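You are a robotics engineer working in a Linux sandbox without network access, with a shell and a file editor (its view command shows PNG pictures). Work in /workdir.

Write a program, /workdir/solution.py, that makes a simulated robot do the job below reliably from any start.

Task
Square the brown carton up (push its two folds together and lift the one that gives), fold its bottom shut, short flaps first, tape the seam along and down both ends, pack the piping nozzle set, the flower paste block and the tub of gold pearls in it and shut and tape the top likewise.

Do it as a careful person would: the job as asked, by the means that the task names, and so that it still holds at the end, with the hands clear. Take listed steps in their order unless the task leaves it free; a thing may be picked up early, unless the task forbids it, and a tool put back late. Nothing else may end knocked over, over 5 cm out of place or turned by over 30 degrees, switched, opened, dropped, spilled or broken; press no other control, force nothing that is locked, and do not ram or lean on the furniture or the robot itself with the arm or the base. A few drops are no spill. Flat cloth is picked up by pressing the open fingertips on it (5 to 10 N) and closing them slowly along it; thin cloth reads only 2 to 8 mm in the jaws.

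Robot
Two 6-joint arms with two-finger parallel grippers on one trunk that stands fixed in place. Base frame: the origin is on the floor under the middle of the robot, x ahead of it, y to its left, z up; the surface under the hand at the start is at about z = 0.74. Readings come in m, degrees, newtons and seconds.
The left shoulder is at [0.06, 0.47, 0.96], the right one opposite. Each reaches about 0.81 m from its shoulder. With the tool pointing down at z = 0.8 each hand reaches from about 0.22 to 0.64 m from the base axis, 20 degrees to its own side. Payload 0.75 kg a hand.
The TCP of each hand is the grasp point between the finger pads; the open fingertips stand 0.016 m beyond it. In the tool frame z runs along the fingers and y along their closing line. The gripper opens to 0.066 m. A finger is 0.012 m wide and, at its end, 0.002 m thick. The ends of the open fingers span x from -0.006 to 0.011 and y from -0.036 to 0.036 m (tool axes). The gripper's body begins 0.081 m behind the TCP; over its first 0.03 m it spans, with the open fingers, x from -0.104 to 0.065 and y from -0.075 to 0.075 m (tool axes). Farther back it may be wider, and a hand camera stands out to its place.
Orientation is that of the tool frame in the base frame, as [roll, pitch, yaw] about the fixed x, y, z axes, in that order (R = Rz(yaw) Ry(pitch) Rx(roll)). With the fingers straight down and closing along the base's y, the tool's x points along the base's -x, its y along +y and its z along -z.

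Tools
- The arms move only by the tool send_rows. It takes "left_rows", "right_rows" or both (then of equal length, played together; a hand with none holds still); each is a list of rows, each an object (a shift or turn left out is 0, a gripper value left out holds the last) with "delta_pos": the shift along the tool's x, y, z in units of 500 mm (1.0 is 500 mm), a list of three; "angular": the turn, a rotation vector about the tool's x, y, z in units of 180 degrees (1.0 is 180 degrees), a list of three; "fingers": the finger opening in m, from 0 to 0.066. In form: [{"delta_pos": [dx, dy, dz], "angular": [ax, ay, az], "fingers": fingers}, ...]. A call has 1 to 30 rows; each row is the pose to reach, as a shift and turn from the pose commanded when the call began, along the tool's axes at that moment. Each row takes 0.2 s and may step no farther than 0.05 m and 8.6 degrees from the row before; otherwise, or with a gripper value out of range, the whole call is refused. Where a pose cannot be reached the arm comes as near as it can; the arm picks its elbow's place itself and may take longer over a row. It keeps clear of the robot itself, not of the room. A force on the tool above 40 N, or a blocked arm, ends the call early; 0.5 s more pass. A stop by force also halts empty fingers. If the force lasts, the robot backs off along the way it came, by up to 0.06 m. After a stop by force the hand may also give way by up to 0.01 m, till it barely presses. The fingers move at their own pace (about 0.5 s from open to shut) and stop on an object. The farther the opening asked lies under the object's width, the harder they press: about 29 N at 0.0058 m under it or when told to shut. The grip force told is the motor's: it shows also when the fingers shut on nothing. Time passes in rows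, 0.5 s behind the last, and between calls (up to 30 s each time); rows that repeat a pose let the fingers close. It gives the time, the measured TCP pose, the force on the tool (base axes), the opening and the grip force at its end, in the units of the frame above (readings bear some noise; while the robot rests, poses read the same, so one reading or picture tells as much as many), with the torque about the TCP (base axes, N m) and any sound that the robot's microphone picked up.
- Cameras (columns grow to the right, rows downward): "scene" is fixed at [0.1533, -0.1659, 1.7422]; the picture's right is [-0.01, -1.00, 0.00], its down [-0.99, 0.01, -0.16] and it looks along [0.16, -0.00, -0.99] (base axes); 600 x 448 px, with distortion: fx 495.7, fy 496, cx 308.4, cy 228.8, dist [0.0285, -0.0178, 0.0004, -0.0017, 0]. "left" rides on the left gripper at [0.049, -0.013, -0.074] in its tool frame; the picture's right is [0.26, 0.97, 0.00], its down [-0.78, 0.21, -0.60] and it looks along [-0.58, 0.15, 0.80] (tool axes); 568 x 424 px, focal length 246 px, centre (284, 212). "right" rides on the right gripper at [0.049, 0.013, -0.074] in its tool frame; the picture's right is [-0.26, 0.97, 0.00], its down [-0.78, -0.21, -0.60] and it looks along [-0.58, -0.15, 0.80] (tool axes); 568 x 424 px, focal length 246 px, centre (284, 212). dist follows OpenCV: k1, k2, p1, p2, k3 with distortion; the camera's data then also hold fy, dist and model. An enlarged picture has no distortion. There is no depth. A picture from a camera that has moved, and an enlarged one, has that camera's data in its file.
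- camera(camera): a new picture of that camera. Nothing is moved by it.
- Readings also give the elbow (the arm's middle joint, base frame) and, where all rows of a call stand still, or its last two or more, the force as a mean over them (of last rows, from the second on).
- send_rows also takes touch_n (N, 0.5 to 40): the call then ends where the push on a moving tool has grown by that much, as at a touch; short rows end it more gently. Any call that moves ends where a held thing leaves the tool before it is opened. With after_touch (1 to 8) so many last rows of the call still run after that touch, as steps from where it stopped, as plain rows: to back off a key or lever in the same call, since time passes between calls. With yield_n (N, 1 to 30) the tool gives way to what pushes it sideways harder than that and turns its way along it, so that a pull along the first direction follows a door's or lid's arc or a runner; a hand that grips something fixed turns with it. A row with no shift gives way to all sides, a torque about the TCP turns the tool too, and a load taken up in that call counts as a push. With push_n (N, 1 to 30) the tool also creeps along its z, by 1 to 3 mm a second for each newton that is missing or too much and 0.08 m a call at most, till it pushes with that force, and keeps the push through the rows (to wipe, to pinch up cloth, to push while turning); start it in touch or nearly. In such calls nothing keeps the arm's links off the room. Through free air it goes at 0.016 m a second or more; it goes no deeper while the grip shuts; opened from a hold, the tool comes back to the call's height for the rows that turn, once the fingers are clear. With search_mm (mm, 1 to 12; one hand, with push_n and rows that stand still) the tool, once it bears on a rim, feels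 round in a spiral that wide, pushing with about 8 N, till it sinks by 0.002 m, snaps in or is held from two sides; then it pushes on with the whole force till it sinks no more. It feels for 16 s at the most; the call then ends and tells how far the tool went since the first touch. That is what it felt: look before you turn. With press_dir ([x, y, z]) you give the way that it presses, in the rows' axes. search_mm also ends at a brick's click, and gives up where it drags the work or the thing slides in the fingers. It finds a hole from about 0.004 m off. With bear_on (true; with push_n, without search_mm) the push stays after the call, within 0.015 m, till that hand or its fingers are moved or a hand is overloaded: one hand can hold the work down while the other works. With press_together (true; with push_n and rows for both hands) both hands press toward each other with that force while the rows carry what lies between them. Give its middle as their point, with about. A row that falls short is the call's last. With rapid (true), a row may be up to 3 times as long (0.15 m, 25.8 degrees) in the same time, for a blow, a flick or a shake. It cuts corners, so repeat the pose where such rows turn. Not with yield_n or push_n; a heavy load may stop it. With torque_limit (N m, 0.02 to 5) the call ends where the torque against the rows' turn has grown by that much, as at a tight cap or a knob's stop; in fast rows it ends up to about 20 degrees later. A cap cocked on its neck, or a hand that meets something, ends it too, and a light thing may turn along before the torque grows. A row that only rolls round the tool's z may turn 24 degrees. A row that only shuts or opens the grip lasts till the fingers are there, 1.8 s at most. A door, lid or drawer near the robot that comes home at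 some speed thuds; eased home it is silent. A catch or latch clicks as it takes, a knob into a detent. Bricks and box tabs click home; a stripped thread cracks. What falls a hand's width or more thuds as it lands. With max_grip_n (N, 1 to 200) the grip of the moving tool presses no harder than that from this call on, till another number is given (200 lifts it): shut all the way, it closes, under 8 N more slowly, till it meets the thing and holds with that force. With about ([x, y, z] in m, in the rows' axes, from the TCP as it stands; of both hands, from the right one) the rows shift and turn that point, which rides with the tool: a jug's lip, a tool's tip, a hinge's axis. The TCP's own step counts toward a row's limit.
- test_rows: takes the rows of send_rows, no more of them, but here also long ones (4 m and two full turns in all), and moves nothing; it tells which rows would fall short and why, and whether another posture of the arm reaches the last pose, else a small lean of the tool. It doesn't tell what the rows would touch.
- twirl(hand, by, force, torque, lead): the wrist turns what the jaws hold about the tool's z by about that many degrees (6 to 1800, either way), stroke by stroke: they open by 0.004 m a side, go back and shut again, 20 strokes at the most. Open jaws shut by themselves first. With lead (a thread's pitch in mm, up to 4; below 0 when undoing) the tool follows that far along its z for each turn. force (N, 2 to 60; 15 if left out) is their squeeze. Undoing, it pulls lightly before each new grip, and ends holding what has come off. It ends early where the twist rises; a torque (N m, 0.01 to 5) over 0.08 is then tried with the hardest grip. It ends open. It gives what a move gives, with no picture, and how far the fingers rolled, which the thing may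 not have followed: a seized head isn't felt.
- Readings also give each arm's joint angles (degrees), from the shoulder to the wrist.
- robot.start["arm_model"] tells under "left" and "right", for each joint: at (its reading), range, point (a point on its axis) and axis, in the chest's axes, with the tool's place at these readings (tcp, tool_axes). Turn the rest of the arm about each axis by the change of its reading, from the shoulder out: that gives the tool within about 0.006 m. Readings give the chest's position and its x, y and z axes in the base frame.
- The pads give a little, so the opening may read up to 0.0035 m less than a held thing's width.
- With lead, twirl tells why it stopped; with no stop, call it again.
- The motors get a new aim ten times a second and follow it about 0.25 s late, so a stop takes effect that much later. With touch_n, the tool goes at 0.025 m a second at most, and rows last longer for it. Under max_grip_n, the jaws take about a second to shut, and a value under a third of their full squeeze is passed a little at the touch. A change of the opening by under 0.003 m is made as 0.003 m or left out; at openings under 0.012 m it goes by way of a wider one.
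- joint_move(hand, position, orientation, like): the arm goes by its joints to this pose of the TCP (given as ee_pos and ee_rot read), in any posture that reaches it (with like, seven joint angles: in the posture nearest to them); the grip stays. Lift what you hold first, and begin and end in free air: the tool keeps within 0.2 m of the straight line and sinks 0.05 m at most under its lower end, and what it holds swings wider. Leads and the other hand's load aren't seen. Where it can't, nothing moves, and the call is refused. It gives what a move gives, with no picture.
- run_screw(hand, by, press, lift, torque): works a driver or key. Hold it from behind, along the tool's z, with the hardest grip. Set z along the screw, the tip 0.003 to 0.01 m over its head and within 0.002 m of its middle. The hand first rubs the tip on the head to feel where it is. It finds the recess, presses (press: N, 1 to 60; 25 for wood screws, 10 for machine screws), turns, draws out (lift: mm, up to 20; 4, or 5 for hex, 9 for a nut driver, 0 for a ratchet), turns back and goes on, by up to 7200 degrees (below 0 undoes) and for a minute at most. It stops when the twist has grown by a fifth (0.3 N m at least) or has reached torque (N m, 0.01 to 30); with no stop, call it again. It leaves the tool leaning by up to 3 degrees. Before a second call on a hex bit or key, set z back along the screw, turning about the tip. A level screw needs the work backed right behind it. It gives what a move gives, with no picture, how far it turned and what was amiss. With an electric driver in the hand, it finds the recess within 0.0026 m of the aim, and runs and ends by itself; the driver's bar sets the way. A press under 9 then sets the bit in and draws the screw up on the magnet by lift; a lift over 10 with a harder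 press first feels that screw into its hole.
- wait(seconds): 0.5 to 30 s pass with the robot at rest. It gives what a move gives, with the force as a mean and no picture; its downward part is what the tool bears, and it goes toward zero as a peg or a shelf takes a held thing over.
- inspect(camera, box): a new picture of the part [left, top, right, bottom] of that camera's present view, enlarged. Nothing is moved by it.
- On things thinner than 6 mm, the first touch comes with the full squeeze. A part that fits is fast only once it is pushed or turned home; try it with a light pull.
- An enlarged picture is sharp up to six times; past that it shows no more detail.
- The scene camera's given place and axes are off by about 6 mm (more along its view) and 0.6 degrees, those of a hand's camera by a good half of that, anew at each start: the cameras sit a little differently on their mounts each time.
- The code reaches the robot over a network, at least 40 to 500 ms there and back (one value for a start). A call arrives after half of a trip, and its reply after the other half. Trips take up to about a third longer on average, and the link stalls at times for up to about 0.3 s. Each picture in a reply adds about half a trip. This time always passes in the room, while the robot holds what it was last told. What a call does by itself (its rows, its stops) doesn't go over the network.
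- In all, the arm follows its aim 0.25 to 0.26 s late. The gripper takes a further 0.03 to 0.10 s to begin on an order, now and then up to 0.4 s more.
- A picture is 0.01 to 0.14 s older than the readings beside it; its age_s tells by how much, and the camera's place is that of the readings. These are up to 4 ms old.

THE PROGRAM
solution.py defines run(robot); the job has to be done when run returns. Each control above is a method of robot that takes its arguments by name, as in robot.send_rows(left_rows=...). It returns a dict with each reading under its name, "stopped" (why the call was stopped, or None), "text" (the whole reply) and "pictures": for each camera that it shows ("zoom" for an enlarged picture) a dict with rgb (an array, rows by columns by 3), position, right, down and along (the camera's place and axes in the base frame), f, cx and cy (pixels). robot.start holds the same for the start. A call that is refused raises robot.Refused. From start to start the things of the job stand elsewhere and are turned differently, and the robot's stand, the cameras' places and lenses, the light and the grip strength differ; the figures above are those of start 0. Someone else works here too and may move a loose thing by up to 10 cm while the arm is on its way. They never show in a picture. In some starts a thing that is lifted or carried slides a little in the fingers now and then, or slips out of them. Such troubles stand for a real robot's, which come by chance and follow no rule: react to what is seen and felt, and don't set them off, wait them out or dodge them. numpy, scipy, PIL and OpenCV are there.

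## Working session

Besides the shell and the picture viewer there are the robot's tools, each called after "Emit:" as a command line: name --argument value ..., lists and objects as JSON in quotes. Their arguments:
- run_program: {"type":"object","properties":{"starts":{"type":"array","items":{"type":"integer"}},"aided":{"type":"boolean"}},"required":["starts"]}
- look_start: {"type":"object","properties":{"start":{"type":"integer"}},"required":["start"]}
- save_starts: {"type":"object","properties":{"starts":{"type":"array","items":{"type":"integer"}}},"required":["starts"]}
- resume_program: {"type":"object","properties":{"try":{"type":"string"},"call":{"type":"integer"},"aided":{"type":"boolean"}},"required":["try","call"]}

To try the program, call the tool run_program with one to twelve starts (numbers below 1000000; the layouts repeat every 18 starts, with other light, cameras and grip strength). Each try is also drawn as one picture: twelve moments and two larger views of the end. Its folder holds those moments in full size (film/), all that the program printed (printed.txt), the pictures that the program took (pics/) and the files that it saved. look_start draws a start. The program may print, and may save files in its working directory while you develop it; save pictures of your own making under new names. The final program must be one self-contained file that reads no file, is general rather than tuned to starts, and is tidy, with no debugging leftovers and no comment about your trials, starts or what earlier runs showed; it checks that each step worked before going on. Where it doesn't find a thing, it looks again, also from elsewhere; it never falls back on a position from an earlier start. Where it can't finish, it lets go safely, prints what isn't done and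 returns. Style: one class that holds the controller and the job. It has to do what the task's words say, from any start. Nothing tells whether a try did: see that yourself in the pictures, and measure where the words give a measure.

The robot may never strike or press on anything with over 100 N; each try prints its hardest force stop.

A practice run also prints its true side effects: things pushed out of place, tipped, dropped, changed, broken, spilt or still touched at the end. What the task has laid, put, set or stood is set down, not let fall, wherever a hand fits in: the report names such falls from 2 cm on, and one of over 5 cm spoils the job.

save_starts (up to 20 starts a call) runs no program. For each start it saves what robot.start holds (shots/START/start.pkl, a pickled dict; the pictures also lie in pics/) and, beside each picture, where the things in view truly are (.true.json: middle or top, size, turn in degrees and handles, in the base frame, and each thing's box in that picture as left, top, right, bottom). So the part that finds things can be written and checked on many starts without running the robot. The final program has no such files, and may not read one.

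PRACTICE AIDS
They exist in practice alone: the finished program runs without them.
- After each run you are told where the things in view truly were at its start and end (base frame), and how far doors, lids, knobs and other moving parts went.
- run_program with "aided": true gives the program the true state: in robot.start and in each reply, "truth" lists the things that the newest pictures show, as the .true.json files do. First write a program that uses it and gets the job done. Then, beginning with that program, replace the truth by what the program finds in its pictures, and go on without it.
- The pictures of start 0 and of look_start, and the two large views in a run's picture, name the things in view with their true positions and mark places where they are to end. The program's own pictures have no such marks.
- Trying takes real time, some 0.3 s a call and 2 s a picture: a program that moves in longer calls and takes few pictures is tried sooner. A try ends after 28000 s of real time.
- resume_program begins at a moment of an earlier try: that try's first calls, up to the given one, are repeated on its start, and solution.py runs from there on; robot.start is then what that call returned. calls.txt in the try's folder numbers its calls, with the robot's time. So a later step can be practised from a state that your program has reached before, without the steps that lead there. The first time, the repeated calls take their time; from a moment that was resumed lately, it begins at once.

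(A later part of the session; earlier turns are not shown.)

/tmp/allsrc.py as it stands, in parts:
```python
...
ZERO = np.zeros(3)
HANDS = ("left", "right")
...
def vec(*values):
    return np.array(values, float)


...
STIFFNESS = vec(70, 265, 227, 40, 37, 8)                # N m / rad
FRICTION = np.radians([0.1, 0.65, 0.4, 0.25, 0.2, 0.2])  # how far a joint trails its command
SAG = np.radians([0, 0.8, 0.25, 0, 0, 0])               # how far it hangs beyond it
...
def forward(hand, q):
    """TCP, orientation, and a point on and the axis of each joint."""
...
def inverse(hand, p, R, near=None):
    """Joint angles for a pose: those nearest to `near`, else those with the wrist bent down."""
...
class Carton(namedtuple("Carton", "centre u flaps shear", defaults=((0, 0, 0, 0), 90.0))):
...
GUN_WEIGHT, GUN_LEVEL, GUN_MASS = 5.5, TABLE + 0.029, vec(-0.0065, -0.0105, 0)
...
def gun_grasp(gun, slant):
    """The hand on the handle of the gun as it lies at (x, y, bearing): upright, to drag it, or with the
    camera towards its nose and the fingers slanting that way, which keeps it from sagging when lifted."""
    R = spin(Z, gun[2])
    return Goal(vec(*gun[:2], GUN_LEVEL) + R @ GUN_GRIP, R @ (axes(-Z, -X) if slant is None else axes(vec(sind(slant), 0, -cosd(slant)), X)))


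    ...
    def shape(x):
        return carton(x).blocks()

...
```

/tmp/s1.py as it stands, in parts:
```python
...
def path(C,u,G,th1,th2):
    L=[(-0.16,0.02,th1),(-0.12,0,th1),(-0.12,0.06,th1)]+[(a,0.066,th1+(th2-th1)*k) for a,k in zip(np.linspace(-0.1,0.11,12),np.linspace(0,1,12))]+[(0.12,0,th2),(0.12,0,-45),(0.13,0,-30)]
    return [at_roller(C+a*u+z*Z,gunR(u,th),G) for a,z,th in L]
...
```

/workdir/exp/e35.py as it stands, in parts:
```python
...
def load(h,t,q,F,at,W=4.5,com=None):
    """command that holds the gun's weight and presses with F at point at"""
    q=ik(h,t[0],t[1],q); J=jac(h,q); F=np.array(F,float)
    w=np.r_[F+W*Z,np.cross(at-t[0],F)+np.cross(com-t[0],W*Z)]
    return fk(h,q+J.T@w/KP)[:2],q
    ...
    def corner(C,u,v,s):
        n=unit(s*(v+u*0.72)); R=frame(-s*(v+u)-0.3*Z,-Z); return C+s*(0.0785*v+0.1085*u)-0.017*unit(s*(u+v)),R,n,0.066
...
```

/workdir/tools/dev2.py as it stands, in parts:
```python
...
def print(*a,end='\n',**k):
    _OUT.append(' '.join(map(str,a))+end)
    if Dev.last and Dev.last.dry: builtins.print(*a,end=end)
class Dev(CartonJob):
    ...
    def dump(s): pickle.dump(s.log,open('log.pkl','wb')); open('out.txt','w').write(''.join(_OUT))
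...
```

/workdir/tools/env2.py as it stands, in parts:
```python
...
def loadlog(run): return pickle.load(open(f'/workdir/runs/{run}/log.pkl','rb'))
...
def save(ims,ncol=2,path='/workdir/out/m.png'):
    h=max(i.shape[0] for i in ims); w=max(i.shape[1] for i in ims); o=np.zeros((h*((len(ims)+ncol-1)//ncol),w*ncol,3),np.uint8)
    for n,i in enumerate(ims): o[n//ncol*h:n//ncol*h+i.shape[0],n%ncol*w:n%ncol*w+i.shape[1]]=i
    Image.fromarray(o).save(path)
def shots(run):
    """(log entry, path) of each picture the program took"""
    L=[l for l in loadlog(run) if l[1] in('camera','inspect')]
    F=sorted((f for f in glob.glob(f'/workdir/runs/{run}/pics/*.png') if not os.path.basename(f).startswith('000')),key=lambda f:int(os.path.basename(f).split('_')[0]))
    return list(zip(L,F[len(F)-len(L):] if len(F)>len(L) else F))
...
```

View /workdir/runs/056_start10/film.png

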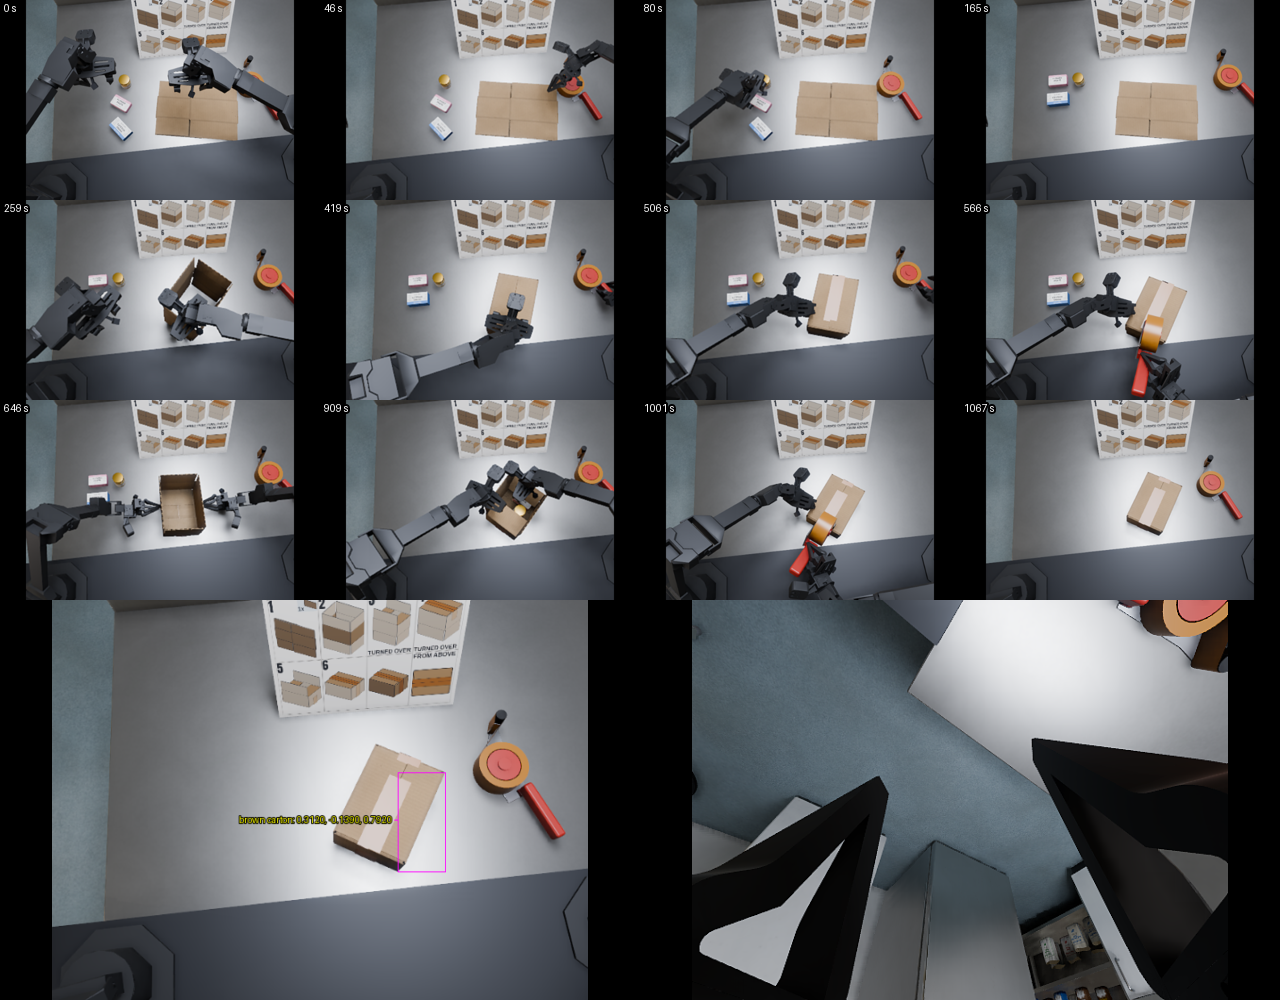

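```bash
cd /workdir
cat tools/lg2.py; python3 tools/lg2.py 056_start10 246 258 r | cut -c1-200; grep -n -A22 "wall" runs/053_start10/printed.txt | head -40 | cut -c1-170; sed -n '/^def fit_held/,$p' src/b_x_match.py
```

```text
exec(open('/workdir/tools/env2.py').read())
run,a,b=sys.argv[1],int(sys.argv[2]),int(sys.argv[3]); hs=[h for h in HANDS if len(sys.argv)<5 or h[0] in sys.argv[4]]
st=sorted(glob.glob(f'/workdir/runs/{run}/state_*.pkl')); E=pickle.load(open(st[0],'rb'))['errors'] if st else {h:np.zeros(12) for h in HANDS}
for l in loadlog(run):
    if a<=l[0]<=b and l[1] not in('camera','inspect'):
        o=''
        for h in hs:
            q=np.radians(np.delete(l[3][h+'_joint angles'],2))+E[h][:6]; p,R=forward(h,q)[:2]; g=l[4][h]
            o+=f" | p{mm(p)} e{mm(p-g[0])} a{np.round(np.degrees(R@turn_between(g[1],R))).astype(int)} F{np.round(l[3][h+'_contact_force']).astype(int)} o{l[3][h+'_opening']*1e3:.1f} g{l[3][h+'_finger_force']:.0f} q{np.round(np.degrees(q)).astype(int)}"
        print(l[0],'t%.0f'%l[3]['clock'],o,(l[3]['stopped'] or '')[:40])
246 t464  | p[ 205  -23 1114] e[-6 -2 -1] a[0 1 1] F[ 0 -6  0] o21.8 g33 q[ 81  -8 106 -39  35  24] 
247 t466  | p[ 121    9 1074] e[-2 -2  2] a[0 1 1] F[ 2 -8 -4] o21.8 g33 q[103   6 105 -78  59  45] 
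249 t468  | p[  94   19 1073] e[-4 -2  4] a[1 0 1] F[ 2 -6 -5] o21.8 g33 q[107   9 102 -78  63  45] 
250 t469  | p[  89   22 1059] e[ 2 -2 10] a[ 0 -2  1] F[ 0  1 -1] o21.8 g33 q[108  12 102 -81  65  47] 
251 t470  | p[  82   25 1059] e[ 0 -2 10] a[ 0 -2  1] F[ 3 -7 -4] o21.8 g32 q[109  12 101 -81  66  47] 
252 t471  | p[  76   27 1060] e[ 1 -2 11] a[ 0 -2  1] F[ 3 -7 -5] o21.8 g32 q[109  13 100 -80  66  46] 
253 t472  | p[  68   29 1058] e[ 0 -2 10] a[ 0 -2  1] F[ 4 -7 -5] o21.8 g33 q[110  14  99 -80  67  46] 
254 t472  | p[  62   32 1058] e[ 0 -2  9] a[ 0 -2  1] F[ 3 -8 -5] o21.8 g33 q[111  15  98 -79  68  46] 
255 t473  | p[  55   34 1058] e[ 0 -2  9] a[ 0 -2  1] F[ 3 -8 -6] o21.8 g33 q[112  16  97 -79  69  46] 
256 t474  | p[  53   36 1049] e[ 1 -1 11] a[ 0 -2  1] F[ 0  1 -1] o21.8 g33 q[112  17  97 -79  69  47] 
257 t476  | p[ 119   14 1050] e[23 -8 11] a[-4 -5 -2] F[-2  8 -6] o21.8 g33 q[105  12 105 -83  66  45] 
258 t478  | p[ 142    4 1048] e[24 -9 10] a[-4 -6 -2] F[-2  9 -5] o21.8 g33 q[102  10 108 -84  63  46] 
1:274 wall -113 want [-115    0    0] read [-113   -6    3] true [-117   -6  -10] th35 dw [1. 1. 3.] o22.1 box [ 0 -4  0] -1
2-  !! 275 ['heard: rip, rip']
3-276 up want [-113    0   53] read [-107   -7   54] true [-118   -8   35] th32 dw [1. 1. 6.] o22.7 box [ 1 -4  0] -1
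4-278 up want [-113    0   60] read [-107   -8   59] true [-120   -9   37] th32 dw [0. 1. 6.] o22.7 box [ 1 -4  0] -1
5-280 up want [-113    0   66] read [-107   -8   63] true [-119   -9   44] th32 dw [0. 1. 6.] o22.7 box [ 1 -4  0] -1
6-  !! 281 ['heard: rip']
7-282 up want [-113    0   72] read [-104   -6   76] true [-110   -8   61] th34 dw [-0.  1.  4.] o22.7 box [ 1 -4  0] -1
8-  !! 283 ['heard: rip']
9-284 top 76 want [-91   0  76] read [-76  -7  70] true [-71  -7  65] th31 dw [ 1.  2. -1.] o21.8 box [ 0 -4  0] -1
10-  !! 285 ['heard: rip, rip']
11-289 mid want [-40   0  70] read [-36  -7  69] true [-31  -9  64] th13 dw [ 0.  1. -3.] o22.1 box [ 0 -5  0] -1
12-  !! 290 ['heard: rip']
13-291 on want [ 0  0 69] read [10 -5 69] true [14 -8 64] th5 dw [-0. -0. -3.] o22.1 box [ 0 -5  0] -1
14-  !! 292 ['heard: rip']
15-293 on want [40  0 69] read [49 -2 69] true [52 -4 63] th-4 dw [ 2. -0. -3.] o22.1 box [ 0 -5  0] -1
16-  !! 294 ['heard: rip']
17-295 on want [75  0 69] read [79 -2 69] true [73 -4 63] th-15 dw [ 2. -1. -1.] o21.8 box [ 0 -5  0] -1
18-  !! 296 ['heard: rip']
19-297 on want [97  0 69] read [104  -3  68] true [99 -7 63] th-18 dw [-0. -1. -1.] o21.8 box [ 0 -5  0] -1
20-  !! 298 ['heard: rip']
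21-299 end want [97  0 68] read [97 -4 65] true [88 -8 62] th-54 dw [ 1. -1. -1.] o21.8 box [ 0 -5  0] -1
22-  !! 300 ['heard: rip']
23-301 over want [125   0  37] read [132  -1  43] true [121  -5  41] th-58 dw [ 0. -1. -1.] o21.8 box [ 0 -5  0] -1
def fit_held(view, place, R):
    """The pose of the gun in the jaws, near the one expected, and how like it that looks."""
    maps, pattern, spread = paints(view, 0.1), held_pattern(), vec(0.03, 0.09, 0.06, 0.007, 0.002, 0.004)

    def poses(x):
        turns = R @ Rotation.from_rotvec(x[:, :3]).as_matrix()
        return place + (GUN_GRIP + x[:, 3:]) @ R.T - turns @ GUN_GRIP, turns

    def score(x, coarseness):
        return likeness(view, maps, pattern, *poses(x), 0.004 * coarseness ** 1.3) - 0.01 * np.square(x / spread).sum(1)

    seeds = [vec(0, sag, 0, slide, 0, 0) for sag in (0, 0.14) for slide in (-0.003, 0.005, 0.013)]
    x, quality = max((climb(score, seed, 0.6 * spread, 16) for seed in seeds), key=lambda found: found[1])
    return *(a[0] for a in poses(x[None])), quality
```

```bash
cd /workdir && python3 - <<'E'
exec(open('tools/env2.py').read())
S=shots('056_start10')
print([(l[0],os.path.basename(f)) for l,f in S if 215<l[0]<330 or l[0]>498])
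E
```

```text
[(216, '249_zoom.png'), (219, '252_right.png'), (226, '260_right.png'), (232, '266_scene.png'), (238, '272_scene.png'), (248, '282_scene.png'), (259, '293_scene.png'), (261, '295_scene.png'), (277, '312_right.png'), (284, '320_right.png'), (289, '325_scene.png'), (293, '329_scene.png'), (303, '339_scene.png'), (314, '350_scene.png'), (316, '352_scene.png'), (322, '358_right.png'), (328, '365_zoom.png'), (501, '545_right.png'), (508, '553_right.png'), (513, '558_scene.png'), (519, '564_scene.png'), (529, '574_scene.png'), (536, '581_scene.png'), (538, '583_scene.png'), (544, '589_right.png'), (550, '595_zoom.png'), (553, '598_right.png'), (556, '601_right.png'), (564, '609_right.png')]
```

```bash
cd /workdir && python3 - <<'E'
exec(open('tools/env2.py').read())
P='runs/056_start10/pics/'
def crop(f,b,k): return cv2.resize(np.array(Image.open(P+f).convert('RGB'))[b[1]:b[3],b[0]:b[2]],None,fx=k,fy=k,interpolation=cv2.INTER_CUBIC)
def whole(f): return cv2.resize(np.array(Image.open(P+f).convert('RGB')),(480,400),interpolation=cv2.INTER_AREA)
b=(130,130,370,330)
save([crop('282_scene.png',b,2),crop('352_scene.png',b,2),whole('365_zoom.png'),crop('558_scene.png',(170,100,410,300),2),crop('581_scene.png',b,2),whole('595_zoom.png')],3)
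E
```

```text
(no output)
```

View /workdir/out/m.png

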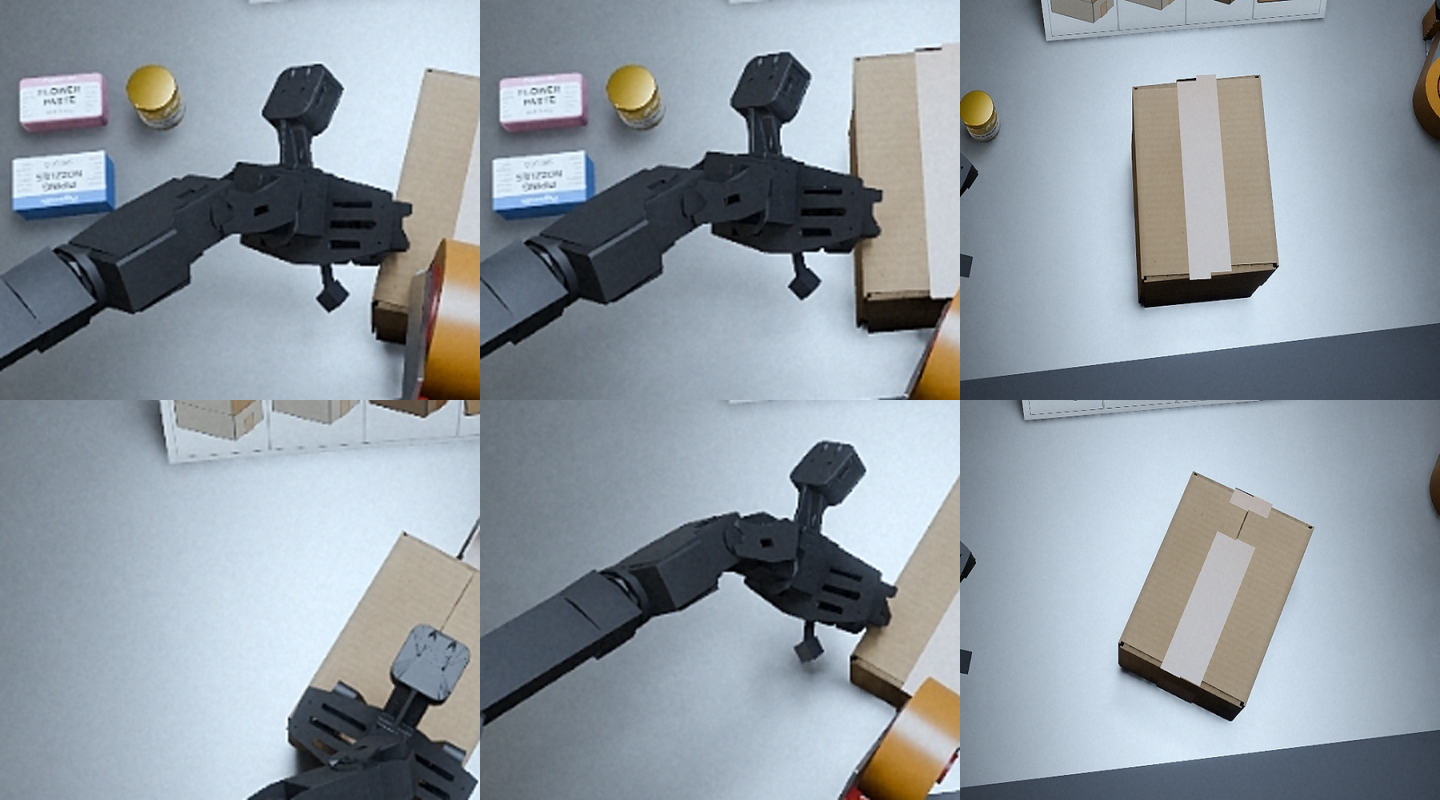

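```bash
cd /workdir && cat > tools/jfit.py <<'E'
exec(open('/workdir/tools/env2.py').read())
def rows(run):
    R=[]; prev={}
    for l in loadlog(run):
        if l[1] in('camera','inspect'): continue
        for h in HANDS:
            q=np.radians(np.delete(l[3][h+'_joint angles'],2)); qc=inverse(h,*l[2][h],q)
            moved=h in prev and np.abs(qc-prev[h][0]).max()>1e-4
            if moved and l[1]=='send_rows' and not l[3]['stopped']:
                R.append(dict(n=l[0],h=h,q=q,qc=qc,dq=q-prev[h][1],dc=qc-prev[h][0],drag=l[5][h],force=l[4][h][3],op=l[3][h+'_opening'],F=vec(*l[3][h+'_contact_force']),T=vec(*l[3][h+'_wrist_torque'])))
            prev[h]=(qc,q)
    return R
E
python3 - <<'E'
exec(open('/workdir/tools/jfit.py').read())
R=rows('056_start10')
for r in R:
    if r['h']=='right' and (223<=r['n']<=227 or 245<=r['n']<=256 or 281<=r['n']<=286 or 505<=r['n']<=509 or 526<=r['n']<=543 or r['n'] in(2,4,6,14,16,18,20,78,217,218,323,324,551,552)):
        print(r['n'],np.round(np.degrees(r['q'])).astype(int),'e',np.round(np.degrees(r['q']-r['qc']),1),'dr',np.round(r['drag']).astype(int),np.round(r['F']).astype(int),'o%.0f'%(r['op']*1e3))
for s in('2shut','3','5shut','6'): print(np.round(np.degrees(pickle.load(open(f'runs/056_start10/state_{s}.pkl','rb'))['trim']['right']),2))
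E
```

```text
18 [ 24  20  94  22  80 -96] e [-0.1  0.3  0.9  0.  -0.4  0.3] dr [ 1  1 -1 -1  1 -1] [-5 -2 -1] o66
20 [ 76   5 124 -55  58 -33] e [-0.1  1.5 -0.3  0.5  0.2 -0. ] dr [ 1 -1  1 -1 -1  1] [ 1  6 -1] o66
78 [ 16   4 126  -2  52  -5] e [ 0.   0.4 -0.3 -0.1  0.2  0.1] dr [ 1  1  1 -1 -1 -1] [2 0 5] o66
218 [-16   0 142  61  28  80] e [-0.   0.5 -0.2  0.  -0.1 -0.5] dr [-1  1  1  1 -1  1] [ 1 -1  1] o66
223 [-20 -27 134  32  54 115] e [-0.2  1.2  1.4 -0.2 -0.  -1.3] dr [-1 -1 -1 -1  1  1] [ 1  0 -9] o22
224 [ 19  33  49  52  75 -42] e [ 0.1  0.8  1.4 -1.1  0.1  0.4] dr [ 1  1 -1  1  1 -1] [-13  -3  -9] o22
225 [ 17  38  55  57  73 -48] e [ 0.1  1.  -0.2 -1.4  0.5  0.2] dr [-1  1  1  1 -1 -1] [ 1  0 -2] o22
227 [ 17  37  64  57  70 -54] e [ 0.   3.2 -0.1 -0.8  0.6  0.1] dr [-1 -1  1  0 -1 -1] [13  4 -6] o22
245 [ 73 -10 107 -27  33  13] e [-0.1  1.  -0.   0.3  0.3  0.3] dr [ 1 -1  1 -1  1  1] [ 2  2 -1] o22
246 [ 81  -8 107 -41  36  25] e [-0.4  0.2  0.5  0.2 -0.3 -1. ] dr [ 1  1  0 -1  1  1] [ 0 -6  0] o22
247 [103   6 106 -79  60  46] e [-0.   0.6  1.   1.7 -0.6  0.6] dr [ 1  1 -1 -1  1  1] [ 2 -8 -4] o22
249 [107   9 103 -80  64  46] e [-0.1  0.6  1.1  1.4 -0.3  0.9] dr [ 1  1 -1 -1  1  0] [ 2 -6 -5] o22
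250 [108  12 103 -83  66  47] e [-0.1  0.7  0.2  1.3 -0.3  1. ] dr [ 1  1  1 -1  1  1] [ 0  1 -1] o22
251 [109  12 102 -82  66  47] e [-0.   0.6  1.1  0.7 -0.4  1.1] dr [ 1  1 -1  1  1  0] [ 3 -7 -4] o22
252 [109  13 101 -82  67  46] e [-0.1  0.6  1.1  0.7 -0.4  1.2] dr [ 1  1 -1  1  1 -1] [ 3 -7 -5] o22
253 [110  14 100 -82  68  46] e [ 0.1  0.7  1.2  0.7 -0.3  1.3] dr [ 1  1 -1  1  1 -1] [ 4 -7 -5] o22
254 [111  15  99 -81  69  46] e [ 0.   0.8  1.1  0.7 -0.3  1.3] dr [ 1  1 -1  1  1 -1] [ 3 -8 -5] o22
255 [112  16  98 -81  69  46] e [ 0.   0.7  1.2  0.7 -0.4  1.4] dr [ 1  1 -1  1  1 -1] [ 3 -8 -6] o22
256 [112  17  98 -81  69  48] e [-0.1  0.7  0.1  1.5 -0.2  1.1] dr [ 1  1  1 -1  1  1] [ 0  1 -1] o22
281 [-19 -25 132  31  53 117] e [ 0.1  0.8  1.3 -0.3 -0.2 -0.6] dr [-1 -1 -1 -1  1  1] [ 0  0 -9] o22
282 [ 20  33  50  51  74 -42] e [ 0.2  0.   2.1 -1.3 -0.5 -0.4] dr [ 1  1 -1  1  1 -1] [-11  -2  -7] o22
283 [ 18  38  55  57  72 -48] e [ 0.2  0.3  0.2 -1.7  0.  -0.1] dr [-1  1  1  1 -1 -1] [ 1  0 -1] o22
285 [ 17  40  56  55  75 -50] e [ 0.1  0.4  0.4 -1.  -0.2 -0.4] dr [-1  1  1 -1  1 -1] [-4  0 -3] o22
286 [ 17  40  55  55  75 -50] e [ 0.1  0.9  0.9 -1.3  0.1 -0.1] dr [-1  1  0 -1  1 -1] [-9 -3 -6] o22
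323 [-18  22 144 114  31  20] e [-0.1  0.   0.3  0.2  0.1 -0.9] dr [-1  1 -1  1  1 -1] [-2  1  0] o22
505 [-21 -23 131  33  54 113] e [-0.1  0.8  1.2 -0.2  0.1 -0.9] dr [-1 -1 -1 -1  1  1] [ 0  0 -8] o22
506 [ 14  16  90  59  52 -58] e [ 0.3  0.1  1.  -1.7 -0.2  0.7] dr [ 1  1 -1  1 -1 -1] [-8 -2 -4] o22
507 [ 11  24  93  69  54 -68] e [ 0.3  0.3 -0.2 -1.5 -0.6  0.1] dr [-1  1  1  1  1 -1] [ 0  0 -2] o22
509 [ 11  27  92  67  56 -69] e [ 0.2  0.3  1.1 -0.7 -0.7 -0.4] dr [-1  1 -1 -1  1 -1] [-9 -1 -5] o22
526 [ 76   2 106 -52  35  46] e [-0.2 -0.3  0.2 -2.   0.3 -1.4] dr [ 1  1 -1 -1  1  1] [ 1 -5  7] o22
527 [ 82   6 102 -57  42  50] e [-0.4 -0.4  0.3 -1.9  0.2 -2.5] dr [ 1  1 -1 -1  1  1] [ 2 -5  8] o22
528 [ 99  28  87 -76  70  48] e [ 0.   0.7  1.1 -0.5 -0.1 -0.7] dr [ 1  1 -1 -1  1 -1] [ 3 -7  1] o22
530 [102  33  81 -74  73  48] e [-0.1  1.   1.5  0.  -0.3  1.5] dr [ 1  1 -1  1  1 -1] [ 2 -9 -4] o22
531 [102  36  79 -76  74  48] e [-0.2  1.1  1.3  0.7 -0.5  1.9] dr [ 1  1 -1 -1  1  1] [  3 -10  -3] o22
532 [102  38  79 -76  74  48] e [-0.1  0.9  1.4  0.7 -0.3  1.4] dr [ 1  1 -1 -1  1  1] [ 2 -9 -3] o22
533 [102  36  82 -77  74  48] e [ 2.8  2.6 -0.   0.8 -0.8  4.5] dr [-1 -1  1 -1 -1  1] [-8 14 -6] o22
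534 [101  35  84 -78  73  50] e [ 3.1  2.6 -0.2  0.9 -0.7  4.8] dr [-1 -1  1 -1 -1  1] [-8 15 -6] o23
535 [101  34  86 -78  72  51] e [ 3.5  2.6 -0.3  0.8 -0.7  5.5] dr [-1 -1  1 -1 -1  1] [-9 15 -6] o24
537 [101  36  88 -80  72  56] e [ 3.6  0.8 -0.2  0.8 -0.5  5.9] dr [-1  1  1 -1 -1  1] [-8  6  0] o24
539 [ 97  27  96 -77  63  59] e [ 3.6  2.7  0.2  0.1 -0.2  5. ] dr [-1 -1  1  1 -1  1] [-8 12 -6] o24
540 [ 29   1  91  32  46 -38] e [ 0.3 -0.3  2.1 -1.3 -0.5  0.4] dr [-1  1 -1  1  1 -1] [-7 -4 -8] o22
541 [-10 -18 124  37  49  69] e [ 0.3  0.8  0.1 -1.  -0.1 -1. ] dr [-1 -1  1  1  1  1] [ 7 -1 -2] o22
542 [-24 -24 137  39  50 105] e [-0.3  0.6  0.2 -0.4  0.1 -1.3] dr [-1 -1  1  1  1  1] [ 6 -2 -3] o22
543 [-20   6 143  82  29  55] e [-0.3 -0.4  0.8 -0.4 -0.2 -0.7] dr [ 1  1  0  1 -1 -1] [-5  1 -2] o22
551 [ -4  10 118  -2  54 -34] e [ 0.3 -0.3 -0.1 -0.3  0.1  0.6] dr [-1  1  1 -1 -1 -1] [2 0 4] o66
552 [ -4  10 118  -2  54 -34] e [ 0.2 -0.   0.8 -0.5 -0.5  0.2] dr [-1  1 -1  0  0 -1] [ 0  1 -1] o66
[ 0.03  0.06 -0.16 -0.11  0.14 -0.04]
[ 0.01  0.43 -0.05 -0.08  0.01 -0.11]
[0.29 0.06 0.24 0.31 0.43 0.3 ]
[ 0.02  0.47  0.32  0.27 -0.24 -0.17]
```

```bash
cd /workdir && cat >> tools/jfit.py <<'E'
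def torques(h,q,w,c):
    p,R,P,A=forward(h,q)
    def tq(pt,first=0,last=6):
        t=np.einsum('ij,ij->i',np.cross(pt-P,-Z),A); t[last:]=0; return t
    return tq(P[2],0,2),tq(P[3],0,3),tq(P[3]+R[:,2]*0.1),tq(P[3]+R[:,0]*0.1),w*tq(p+R@c)
E
ls runs | tail -32 | tr '\n' ' '; python3 - <<'E'
exec(open('/workdir/tools/jfit.py').read())
runs=[r for r in sorted(os.listdir('runs')) if r>='046' and os.path.exists(f'runs/{r}/log.pkl')]
D=[]
cg=None
for run in runs:
    try: R=rows(run)
    except Exception as e: print(run,e); continue
    for r in R:
        if np.linalg.norm(r['force'])>0: continue
        gun=r['h']=='right' and 0.0205<r['op']<0.0225
        if not(r['op']>0.06 or gun): continue
        hold=gun_grasp(vec(0,0,0),35); c=hold.R.T@(vec(0,0,GUN_LEVEL)-hold.p+GUN_MASS)
        r['t']=torques(r['h'],r['q'],5.5*gun,c); r['run']=run; r['gun']=gun; D.append(r)
print(len(D),sum(r['gun'] for r in D))
pickle.dump(D,open('/tmp/D.pkl','wb'))
E=np.array([r['q']-r['qc'] for r in D]); T=np.array([r['t'] for r in D]); dr=np.array([r['drag'] for r in D]); dc=np.array([r['dc'] for r in D]); gun=np.array([r['gun'] for r in D])
old=T[:,4]/STIFFNESS-FRICTION*dr+SAG
def model(x):
    m=x[:4]; tau=np.einsum('nkj,k->nj',T[:,:4],m)
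    tot=tau+T[:,4]*x[4]
    return (tau*x[5:11]+T[:,4]*x[4])/STIFFNESS-(x[11:17]+x[17:23]*np.abs(tot))/STIFFNESS*dr+np.radians(x[23:29])
x0=np.r_[8,10,10,0,1,np.zeros(6)+0.1,FRICTION*STIFFNESS,np.zeros(6)+.05,np.zeros(6)]
ok=np.abs(dr)>0.99
f=least_squares(lambda x:np.r_[(np.degrees(E-model(x))*ok).ravel(),(x[:4]-x0[:4])/10,(x[5:11]-0.1)/2],x0,loss='cauchy',f_scale=0.15)
x=f.x; print(x[:5]); print(x[5:11]); print(x[11:17]); print(x[17:23]); print(x[23:])
for nm,M in(('old',old),('new',model(x))):
    for g in(0,1):
        r=np.degrees(E-M)[gun==g]; print(nm,g,np.round(np.median(np.abs(r),0),2),np.round(np.percentile(np.abs(r),80,axis=0),2))
E
```

```text
038_start15 039_start15 040_start15 041_start15 042_start15 043_start15 044_start1 044_start12 044_start15 044_start9 045_start0 045_start10 045_start12 045_start13 045_start15 045_start16 045_start2 045_start7 045_start8 046_start10 047_start10 047_start16 047_start7 048_start10 049_start10 050_start10 051_start10 052_start10 053_start10 054_start10 055_start10 056_start10 464 70
[ 8.7954 10.0881  9.3903 -1.1488  0.5149]
[0.1    0.6365 0.267  0.2087 0.0441 0.2047]
[0.1044 2.3882 0.885  0.0447 0.1293 0.0259]
[15.1302  0.1512  0.1854  0.137  -0.103  -0.0736]
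[-0.009  -0.266  -0.0057 -0.072   0.0803 -0.0389]
old 0 [0.14 0.29 0.22 0.25 0.18 0.26] [0.44 0.53 0.41 0.52 0.38 0.49]
old 1 [0.15 0.36 0.19 0.58 0.63 0.56] [0.31 0.63 0.41 0.92 0.84 1.23]
new 0 [0.14 0.2  0.21 0.19 0.18 0.25] [0.44 0.38 0.42 0.43 0.38 0.46]
new 1 [0.13 0.28 0.19 0.29 0.27 0.3 ] [0.3  0.43 0.3  0.63 0.47 0.69]
```

```bash
cd /workdir && python3 - <<'E'
exec(open('/workdir/tools/jfit.py').read())
D=pickle.load(open('/tmp/D.pkl','rb'))
D=[r for r in D if forward(r['h'],r['q'])[0][2]>(0.86 if r['gun'] else 0.8) and not r['run'].startswith('048')]
E=np.array([r['q']-r['qc'] for r in D]); T=np.array([r['t'] for r in D]); dr=np.array([r['drag'] for r in D]); dq=np.array([r['dq'] for r in D]); gun=np.array([r['gun'] for r in D])
def gt(r,c):
    p,R,P,A=forward(r['h'],r['q']); return np.einsum('ij,ij->i',np.cross(p+R@c-P,-Z),A)*r['gun']
G0=np.array([gt(r,ZERO) for r in D]); GX=np.array([[gt(r,a) for a in (X,Y,Z)] for r in D])-G0[:,None]
hold=gun_grasp(vec(0,0,0),35); c0=hold.R.T@(vec(0,0,GUN_LEVEL)-hold.p+GUN_MASS); print(len(D),gun.sum(),c0)
old=T[:,4]/STIFFNESS-FRICTION*dr+SAG
def model(x):
    tau=np.einsum('nkj,k->nj',T[:,:4],x[:4]); g=x[4]*(G0+np.einsum('nkj,k->nj',GX,x[29:32]))
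    return (tau*x[5:11]+g)/STIFFNESS-(x[11:17]+x[17:23]*np.abs(tau+g))/STIFFNESS*dr+np.radians(x[23:29])
x0=np.r_[8,10,10,0,5.5,np.zeros(6)+0.1,FRICTION*STIFFNESS,np.zeros(6)+.1,np.zeros(6),c0]
ok=(np.abs(dr)>0.99)&(dq*dr>0.003)
f=least_squares(lambda x:np.r_[(np.degrees(E-model(x))*ok).ravel(),(x[:4]-x0[:4])/10,(x[5:11]-0.1)/2,(x[17:23]-.1)/.3,x[23:29]/.3],x0,loss='cauchy',f_scale=0.15)
x=f.x
for a,b in((0,5),(5,11),(11,17),(17,23),(23,29),(29,32)): print(x[a:b])
for nm,M in(('old',old),('new',model(x))):
    for g in(0,1):
        r=np.where(ok,np.degrees(E-M),np.nan)[gun==g]; print(nm,g,np.round(np.nanmedian(np.abs(r),0),2),np.round(np.nanpercentile(np.abs(r),80,axis=0),2))
r=np.where(ok,np.degrees(E-model(x)),np.nan); key=np.array([d['run'].split('_')[1]+d['h'][0] for d in D])
for k in sorted(set(key)):
    if (key==k).sum()>8: print(k,(key==k).sum(),np.round(np.nanmedian(r[key==k],0),2),np.round(np.nanmedian((r*dr)[key==k],0),2))
E
```

```text
397 58 [ 0.0632 -0.017   0.0406]
[ 8.7707 10.2512  9.7926 -0.817   5.4286]
[0.1    0.5784 0.1835 0.286  0.0831 0.2902]
[0.1485 1.9579 1.3052 0.0725 0.1584 0.0238]
[ 0.1     0.1876  0.1     0.1128 -0.1746  0.0808]
[ 0.0332 -0.1975  0.0247 -0.067   0.078  -0.0383]
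[ 0.0323 -0.015  -0.1019]
old 0 [0.15 0.32 0.22 0.26 0.18 0.26] [0.61 0.59 0.42 0.57 0.4  0.48]
old 1 [0.13 0.36 0.18 0.54 0.6  0.51] [0.27 0.64 0.44 0.78 0.73 0.92]
new 0 [0.15 0.2  0.22 0.2  0.18 0.24] [0.61 0.39 0.43 0.53 0.38 0.48]
new 1 [0.12 0.22 0.12 0.25 0.22 0.2 ] [0.28 0.45 0.34 0.57 0.44 0.4 ]
start10l 135 [-0.04 -0.05 -0.06 -0.1   0.07 -0.05] [-0.09 -0.05 -0.02  0.16 -0.05 -0.06]
start10r 205 [-0.02 -0.11  0.03 -0.06  0.    0.05] [ 0.   -0.03 -0.04 -0.07  0.02  0.07]
start16l 20 [ 0.02  0.06  0.12  0.04 -0.07  0.1 ] [-0.02  0.09  0.12  0.02  0.05  0.1 ]
start7l 21 [ 0.09  0.13  0.04  0.07 -0.05 -0.17] [ 0.09  0.16  0.26  0.01  0.07 -0.12]
```

```bash
cd /workdir && python3 - <<'E'
exec(open('/workdir/tools/jfit.py').read())
D=pickle.load(open('/tmp/D.pkl','rb'))
D=[r for r in D if forward(r['h'],r['q'])[0][2]>(0.86 if r['gun'] else 0.8) and not r['run'].startswith('048')]
E=np.array([r['q']-r['qc'] for r in D]); T=np.array([r['t'] for r in D]); dr=np.array([r['drag'] for r in D]); dq=np.array([r['dq'] for r in D]); gun=np.array([r['gun'] for r in D])
def gt(r,c):
    p,R,P,A=forward(r['h'],r['q']); return np.einsum('ij,ij->i',np.cross(p+R@c-P,-Z),A)*r['gun']
G0=np.array([gt(r,ZERO) for r in D]); GX=np.array([[gt(r,a) for a in (X,Y,Z)] for r in D])-G0[:,None]
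hold=gun_grasp(vec(0,0,0),35); c0=hold.R.T@(vec(0,0,GUN_LEVEL)-hold.p+GUN_MASS)
ok=(np.abs(dr)>0.99)&(dq*dr>0.003)
tau=np.einsum('nkj,k->nj',T[:,:3],vec(9,10,10))
G=G0+np.einsum('nkj,k->nj',GX,c0)
for j in range(6):
    m=ok[:,j]
    def mod(x): return (x[0]*tau[:,j]+x[1]*G[:,j]-(x[2]+x[3]*np.abs(tau[:,j]+4*G[:,j]))*dr[:,j])/STIFFNESS[j]
    f=least_squares(lambda x:np.r_[np.degrees(E[:,j]-mod(x))[m],(x[3]-.1)*.3,x[0]*.1,(x[1]-4)*.01],[0,5,FRICTION[j]*STIFFNESS[j],.1],loss='cauchy',f_scale=.15)
    r=np.abs(np.degrees(E[:,j]-mod(f.x)))
    print(j+1,np.round(f.x,3),'tau',np.round(np.percentile(np.abs(tau[:,j]),[10,50,90]),2),[np.round(np.percentile(r[m&(gun==g)],[50,80]),2) for g in(0,1)])
E
```

```text
1 [0.   4.   0.13 0.1 ] tau [0. 0. 0.] [array([0.14, 0.61]), array([0.13, 0.28])]
2 [0.47  4.877 1.265 0.239] tau [ 4.17  9.44 12.28] [array([0.21, 0.42]), array([0.21, 0.46])]
3 [0.2   4.541 1.227 0.112] tau [4.72 5.72 6.18] [array([0.22, 0.43]), array([0.14, 0.33])]
4 [0.308 2.15  0.067 0.104] tau [0.02 0.21 0.64] [array([0.21, 0.55]), array([0.22, 0.56])]
5 [ 0.178  0.514  0.153 -0.087] tau [0.01 0.2  0.36] [array([0.19, 0.38]), array([0.2 , 0.39])]
6 [ 0.     2.755  0.032 -0.046] tau [0. 0. 0.] [array([0.25, 0.49]), array([0.24, 0.51])]
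```

```bash
cd /workdir && python3 - <<'E'
exec(open('tools/env2.py').read())
P='runs/056_start10/pics/'
def g(a,gm=0.5): return (255*(a/255.)**gm).astype(np.uint8)
def im(f): return np.array(Image.open(P+f).convert('RGB'))
a=im('365_zoom.png'); b=im('595_zoom.png'); print(a.shape)
H,W=a.shape[:2]
def cr(a,x0,y0,x1,y1): return cv2.resize(a[int(y0*H):int(y1*H),int(x0*W):int(x1*W)],(480,360),interpolation=cv2.INTER_CUBIC)
save([g(cr(a,.33,.55,.73,.85)),g(cr(b,.28,.55,.68,.85)),cv2.resize(im('260_right.png'),(480,360)),cv2.resize(im('320_right.png'),(480,360)),cv2.resize(im('553_right.png'),(480,360)),cv2.resize(im('589_right.png'),(480,360))],3)
E
```

```text
(447, 600, 3)
```

View /workdir/out/m.png

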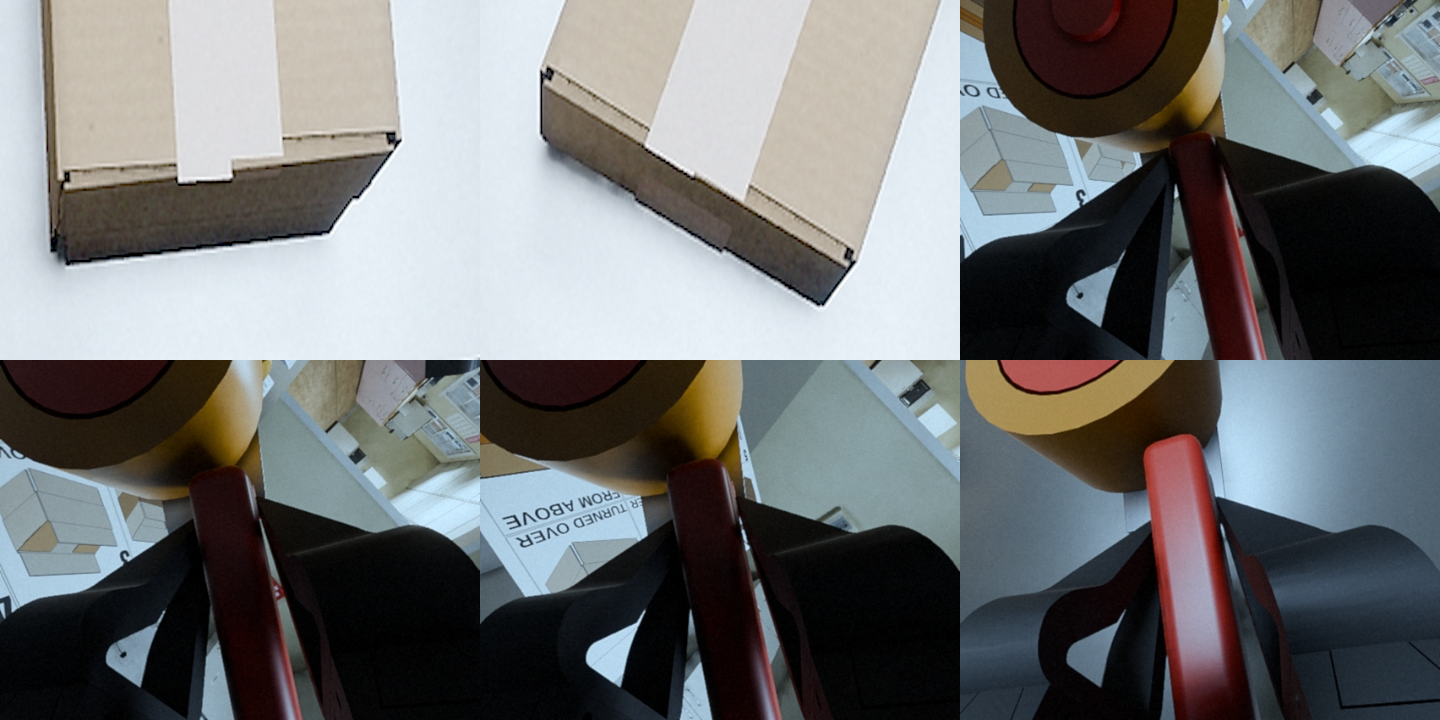

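```bash
cd /workdir && tail -n +23 runs/053_start10/printed.txt | cut -c1-170; echo; grep -h -e want -e '!!' runs/055_start10/out.txt runs/055_start10/printed.txt 2>/dev/null | cut -c1-150 | head -40; ls runs/053_start10/pics | tail -12 | tr '\n' ' '
```

```text
301 over want [125   0  37] read [132  -1  43] true [121  -5  41] th-58 dw [ 0. -1. -1.] o21.8 box [ 0 -5  0] -1
  !! 302 ['heard: rip']
305 last 110 want [112   0  37] read [110  -6  42] true [122 -10  21] th-51 dw [ 2. -2. -9.] o23.7 box [-2 -4  0] 0
307 down want [110   0  -5] read [107  -7   8] true [122 -15 -15] th-51 dw [  4.  -4. -10.] o24.0 box [-2 -4  0] 0
  !! 308 ['heard: snap']
309 cut want [110   0  -5] read [103  -5   8] true [127 -15 -12] th-38 dw [  5.  -4. -11.] o24.3 box [-3 -3  0] 0
[ 0.42  -0.358 40.   ]
319 box [345 -33] g57 err [2 5 0] 0.7 sh91/91 [90 90 90 90] s0.87 BB90 FB90 LB90 RB92
MARK j 319 t653

494 wall -119 want [-120    0    0] read [-119   -7    0] true [-118   15  -13] th35 dw [-0.  8.  3.] o22.4 box [-2 -5 -2] -1
  !! 495 ['heard: rip, snap, rip']
497 up want [-119    0   57] read [-112   -7   52] true [-117    9   32] th32 dw [-1.  6.  5.] o23.0 box [-2 -5 -2] -1
  !! 498 ['heard: rip']
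499 up want [-119    0   64] read [-112   -7   58] true [-117    9   38] th32 dw [-1.  6.  6.] o23.0 box [-2 -5 -2] -1
501 up want [-119    0   72] read [-112   -7   66] true [-118    8   44] th31 dw [-1.  6.  6.] o23.0 box [-2 -5 -2] -1
  !! 502 ['heard: rip']
503 up want [-119    0   79] read [-110   -7   77] true [-110    9   63] th34 dw [0. 6. 4.] o23.0 box [-2 -5 -2] -1
505 up want [-119    0   86] read [-73   0  95] true [-70  12  80] th39 dw [-1.  6.  3.] o22.1 box [-2 -5 -2] -1
  !! 506 ['heard: rip']
507 top 95 want [-69   0  89] read [-63  -8  74] true [-56   7  65] th28 dw [ 1.  6. -0.] o21.8 box [-2 -5 -2] -1
  !! 508 ['heard: rip']
512 mid want [-40   0  72] read [-40  -1  71] true [-28   7  65] th12 dw [-0.  4. -3.] o22.1 box [-2 -5 -2] -1
  !! 513 ['heard: rip']
514 on want [ 0  0 71] read [ 7 -3 72] true [17  4 64] th4 dw [ 1.  3. -3.] o22.1 box [-2 -5 -2] -1
  !! 515 ['heard: rip, rip']
516 on want [40  0 72] read [51 -1 73] true [58  8 65] th-5 dw [ 1.  4. -3.] o22.1 box [-2 -5 -2] -1
  !! 517 ['heard: rip']
518 on want [75  0 73] read [84  0 72] true [81  3 63] th-15 dw [ 1.  2. -1.] o21.8 box [-2 -5 -2] -1
  !! 519 ['heard: rip']
520 on want [97  0 72] read [105   1  70] true [99  1 63] th-19 dw [ 1.  1. -0.] o21.8 box [-2 -5 -2] -1
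  !! 521 ['heard: rip']
522 end want [97  0 70] read [97 -3 65] true [86 -3 62] th-52 dw [ 1.  0. -0.] o21.8 box [-2 -5 -2] -1
  !! 523 ['heard: rip']
524 over want [125   0  37] read [126   5  56] true [116   6  56] th-58 dw [ 1.  1. -1.] o21.8 box [-2 -5 -2] -1
526 last 121 want [119   0  37] read [121   2  62] true [113   6  57] th-58 dw [ 0.  1. -2.] o21.8 box [-3 -6 -2] 0
528 down want [121   0   3] read [123   9  55] true [113   9  56] th-64 dw [ 1. -1. -0.] o21.8 box [-4 -6 -2] 0
532 cut want [121   0   3] read [120  21  61] true [116   8  56] th-34 dw [ 1. -4. -1.] o21.8 box [-5 -6 -2] 0
  !! 533 ['heard: rip, snap, rip, snap']
355_scene.json 355_scene.png 357_scene.json 357_scene.png 364_scene.json 364_scene.png 367_zoom.json 367_zoom.png 369_left.json 369_left.png 372_right.json 372_right.png 
```

```bash
cd /workdir && python3 - <<'E'
exec(open('tools/env2.py').read())
P='runs/053_start10/pics/'
def g(a,gm=0.6): return (255*(a/255.)**gm).astype(np.uint8)
def im(f): return cv2.resize(g(np.array(Image.open(P+f).convert('RGB'))),(480,360),interpolation=cv2.INTER_AREA)
save([im('367_zoom.png'),im('369_left.png'),im('372_right.png')],3)
E
```

```text
(no output)
```

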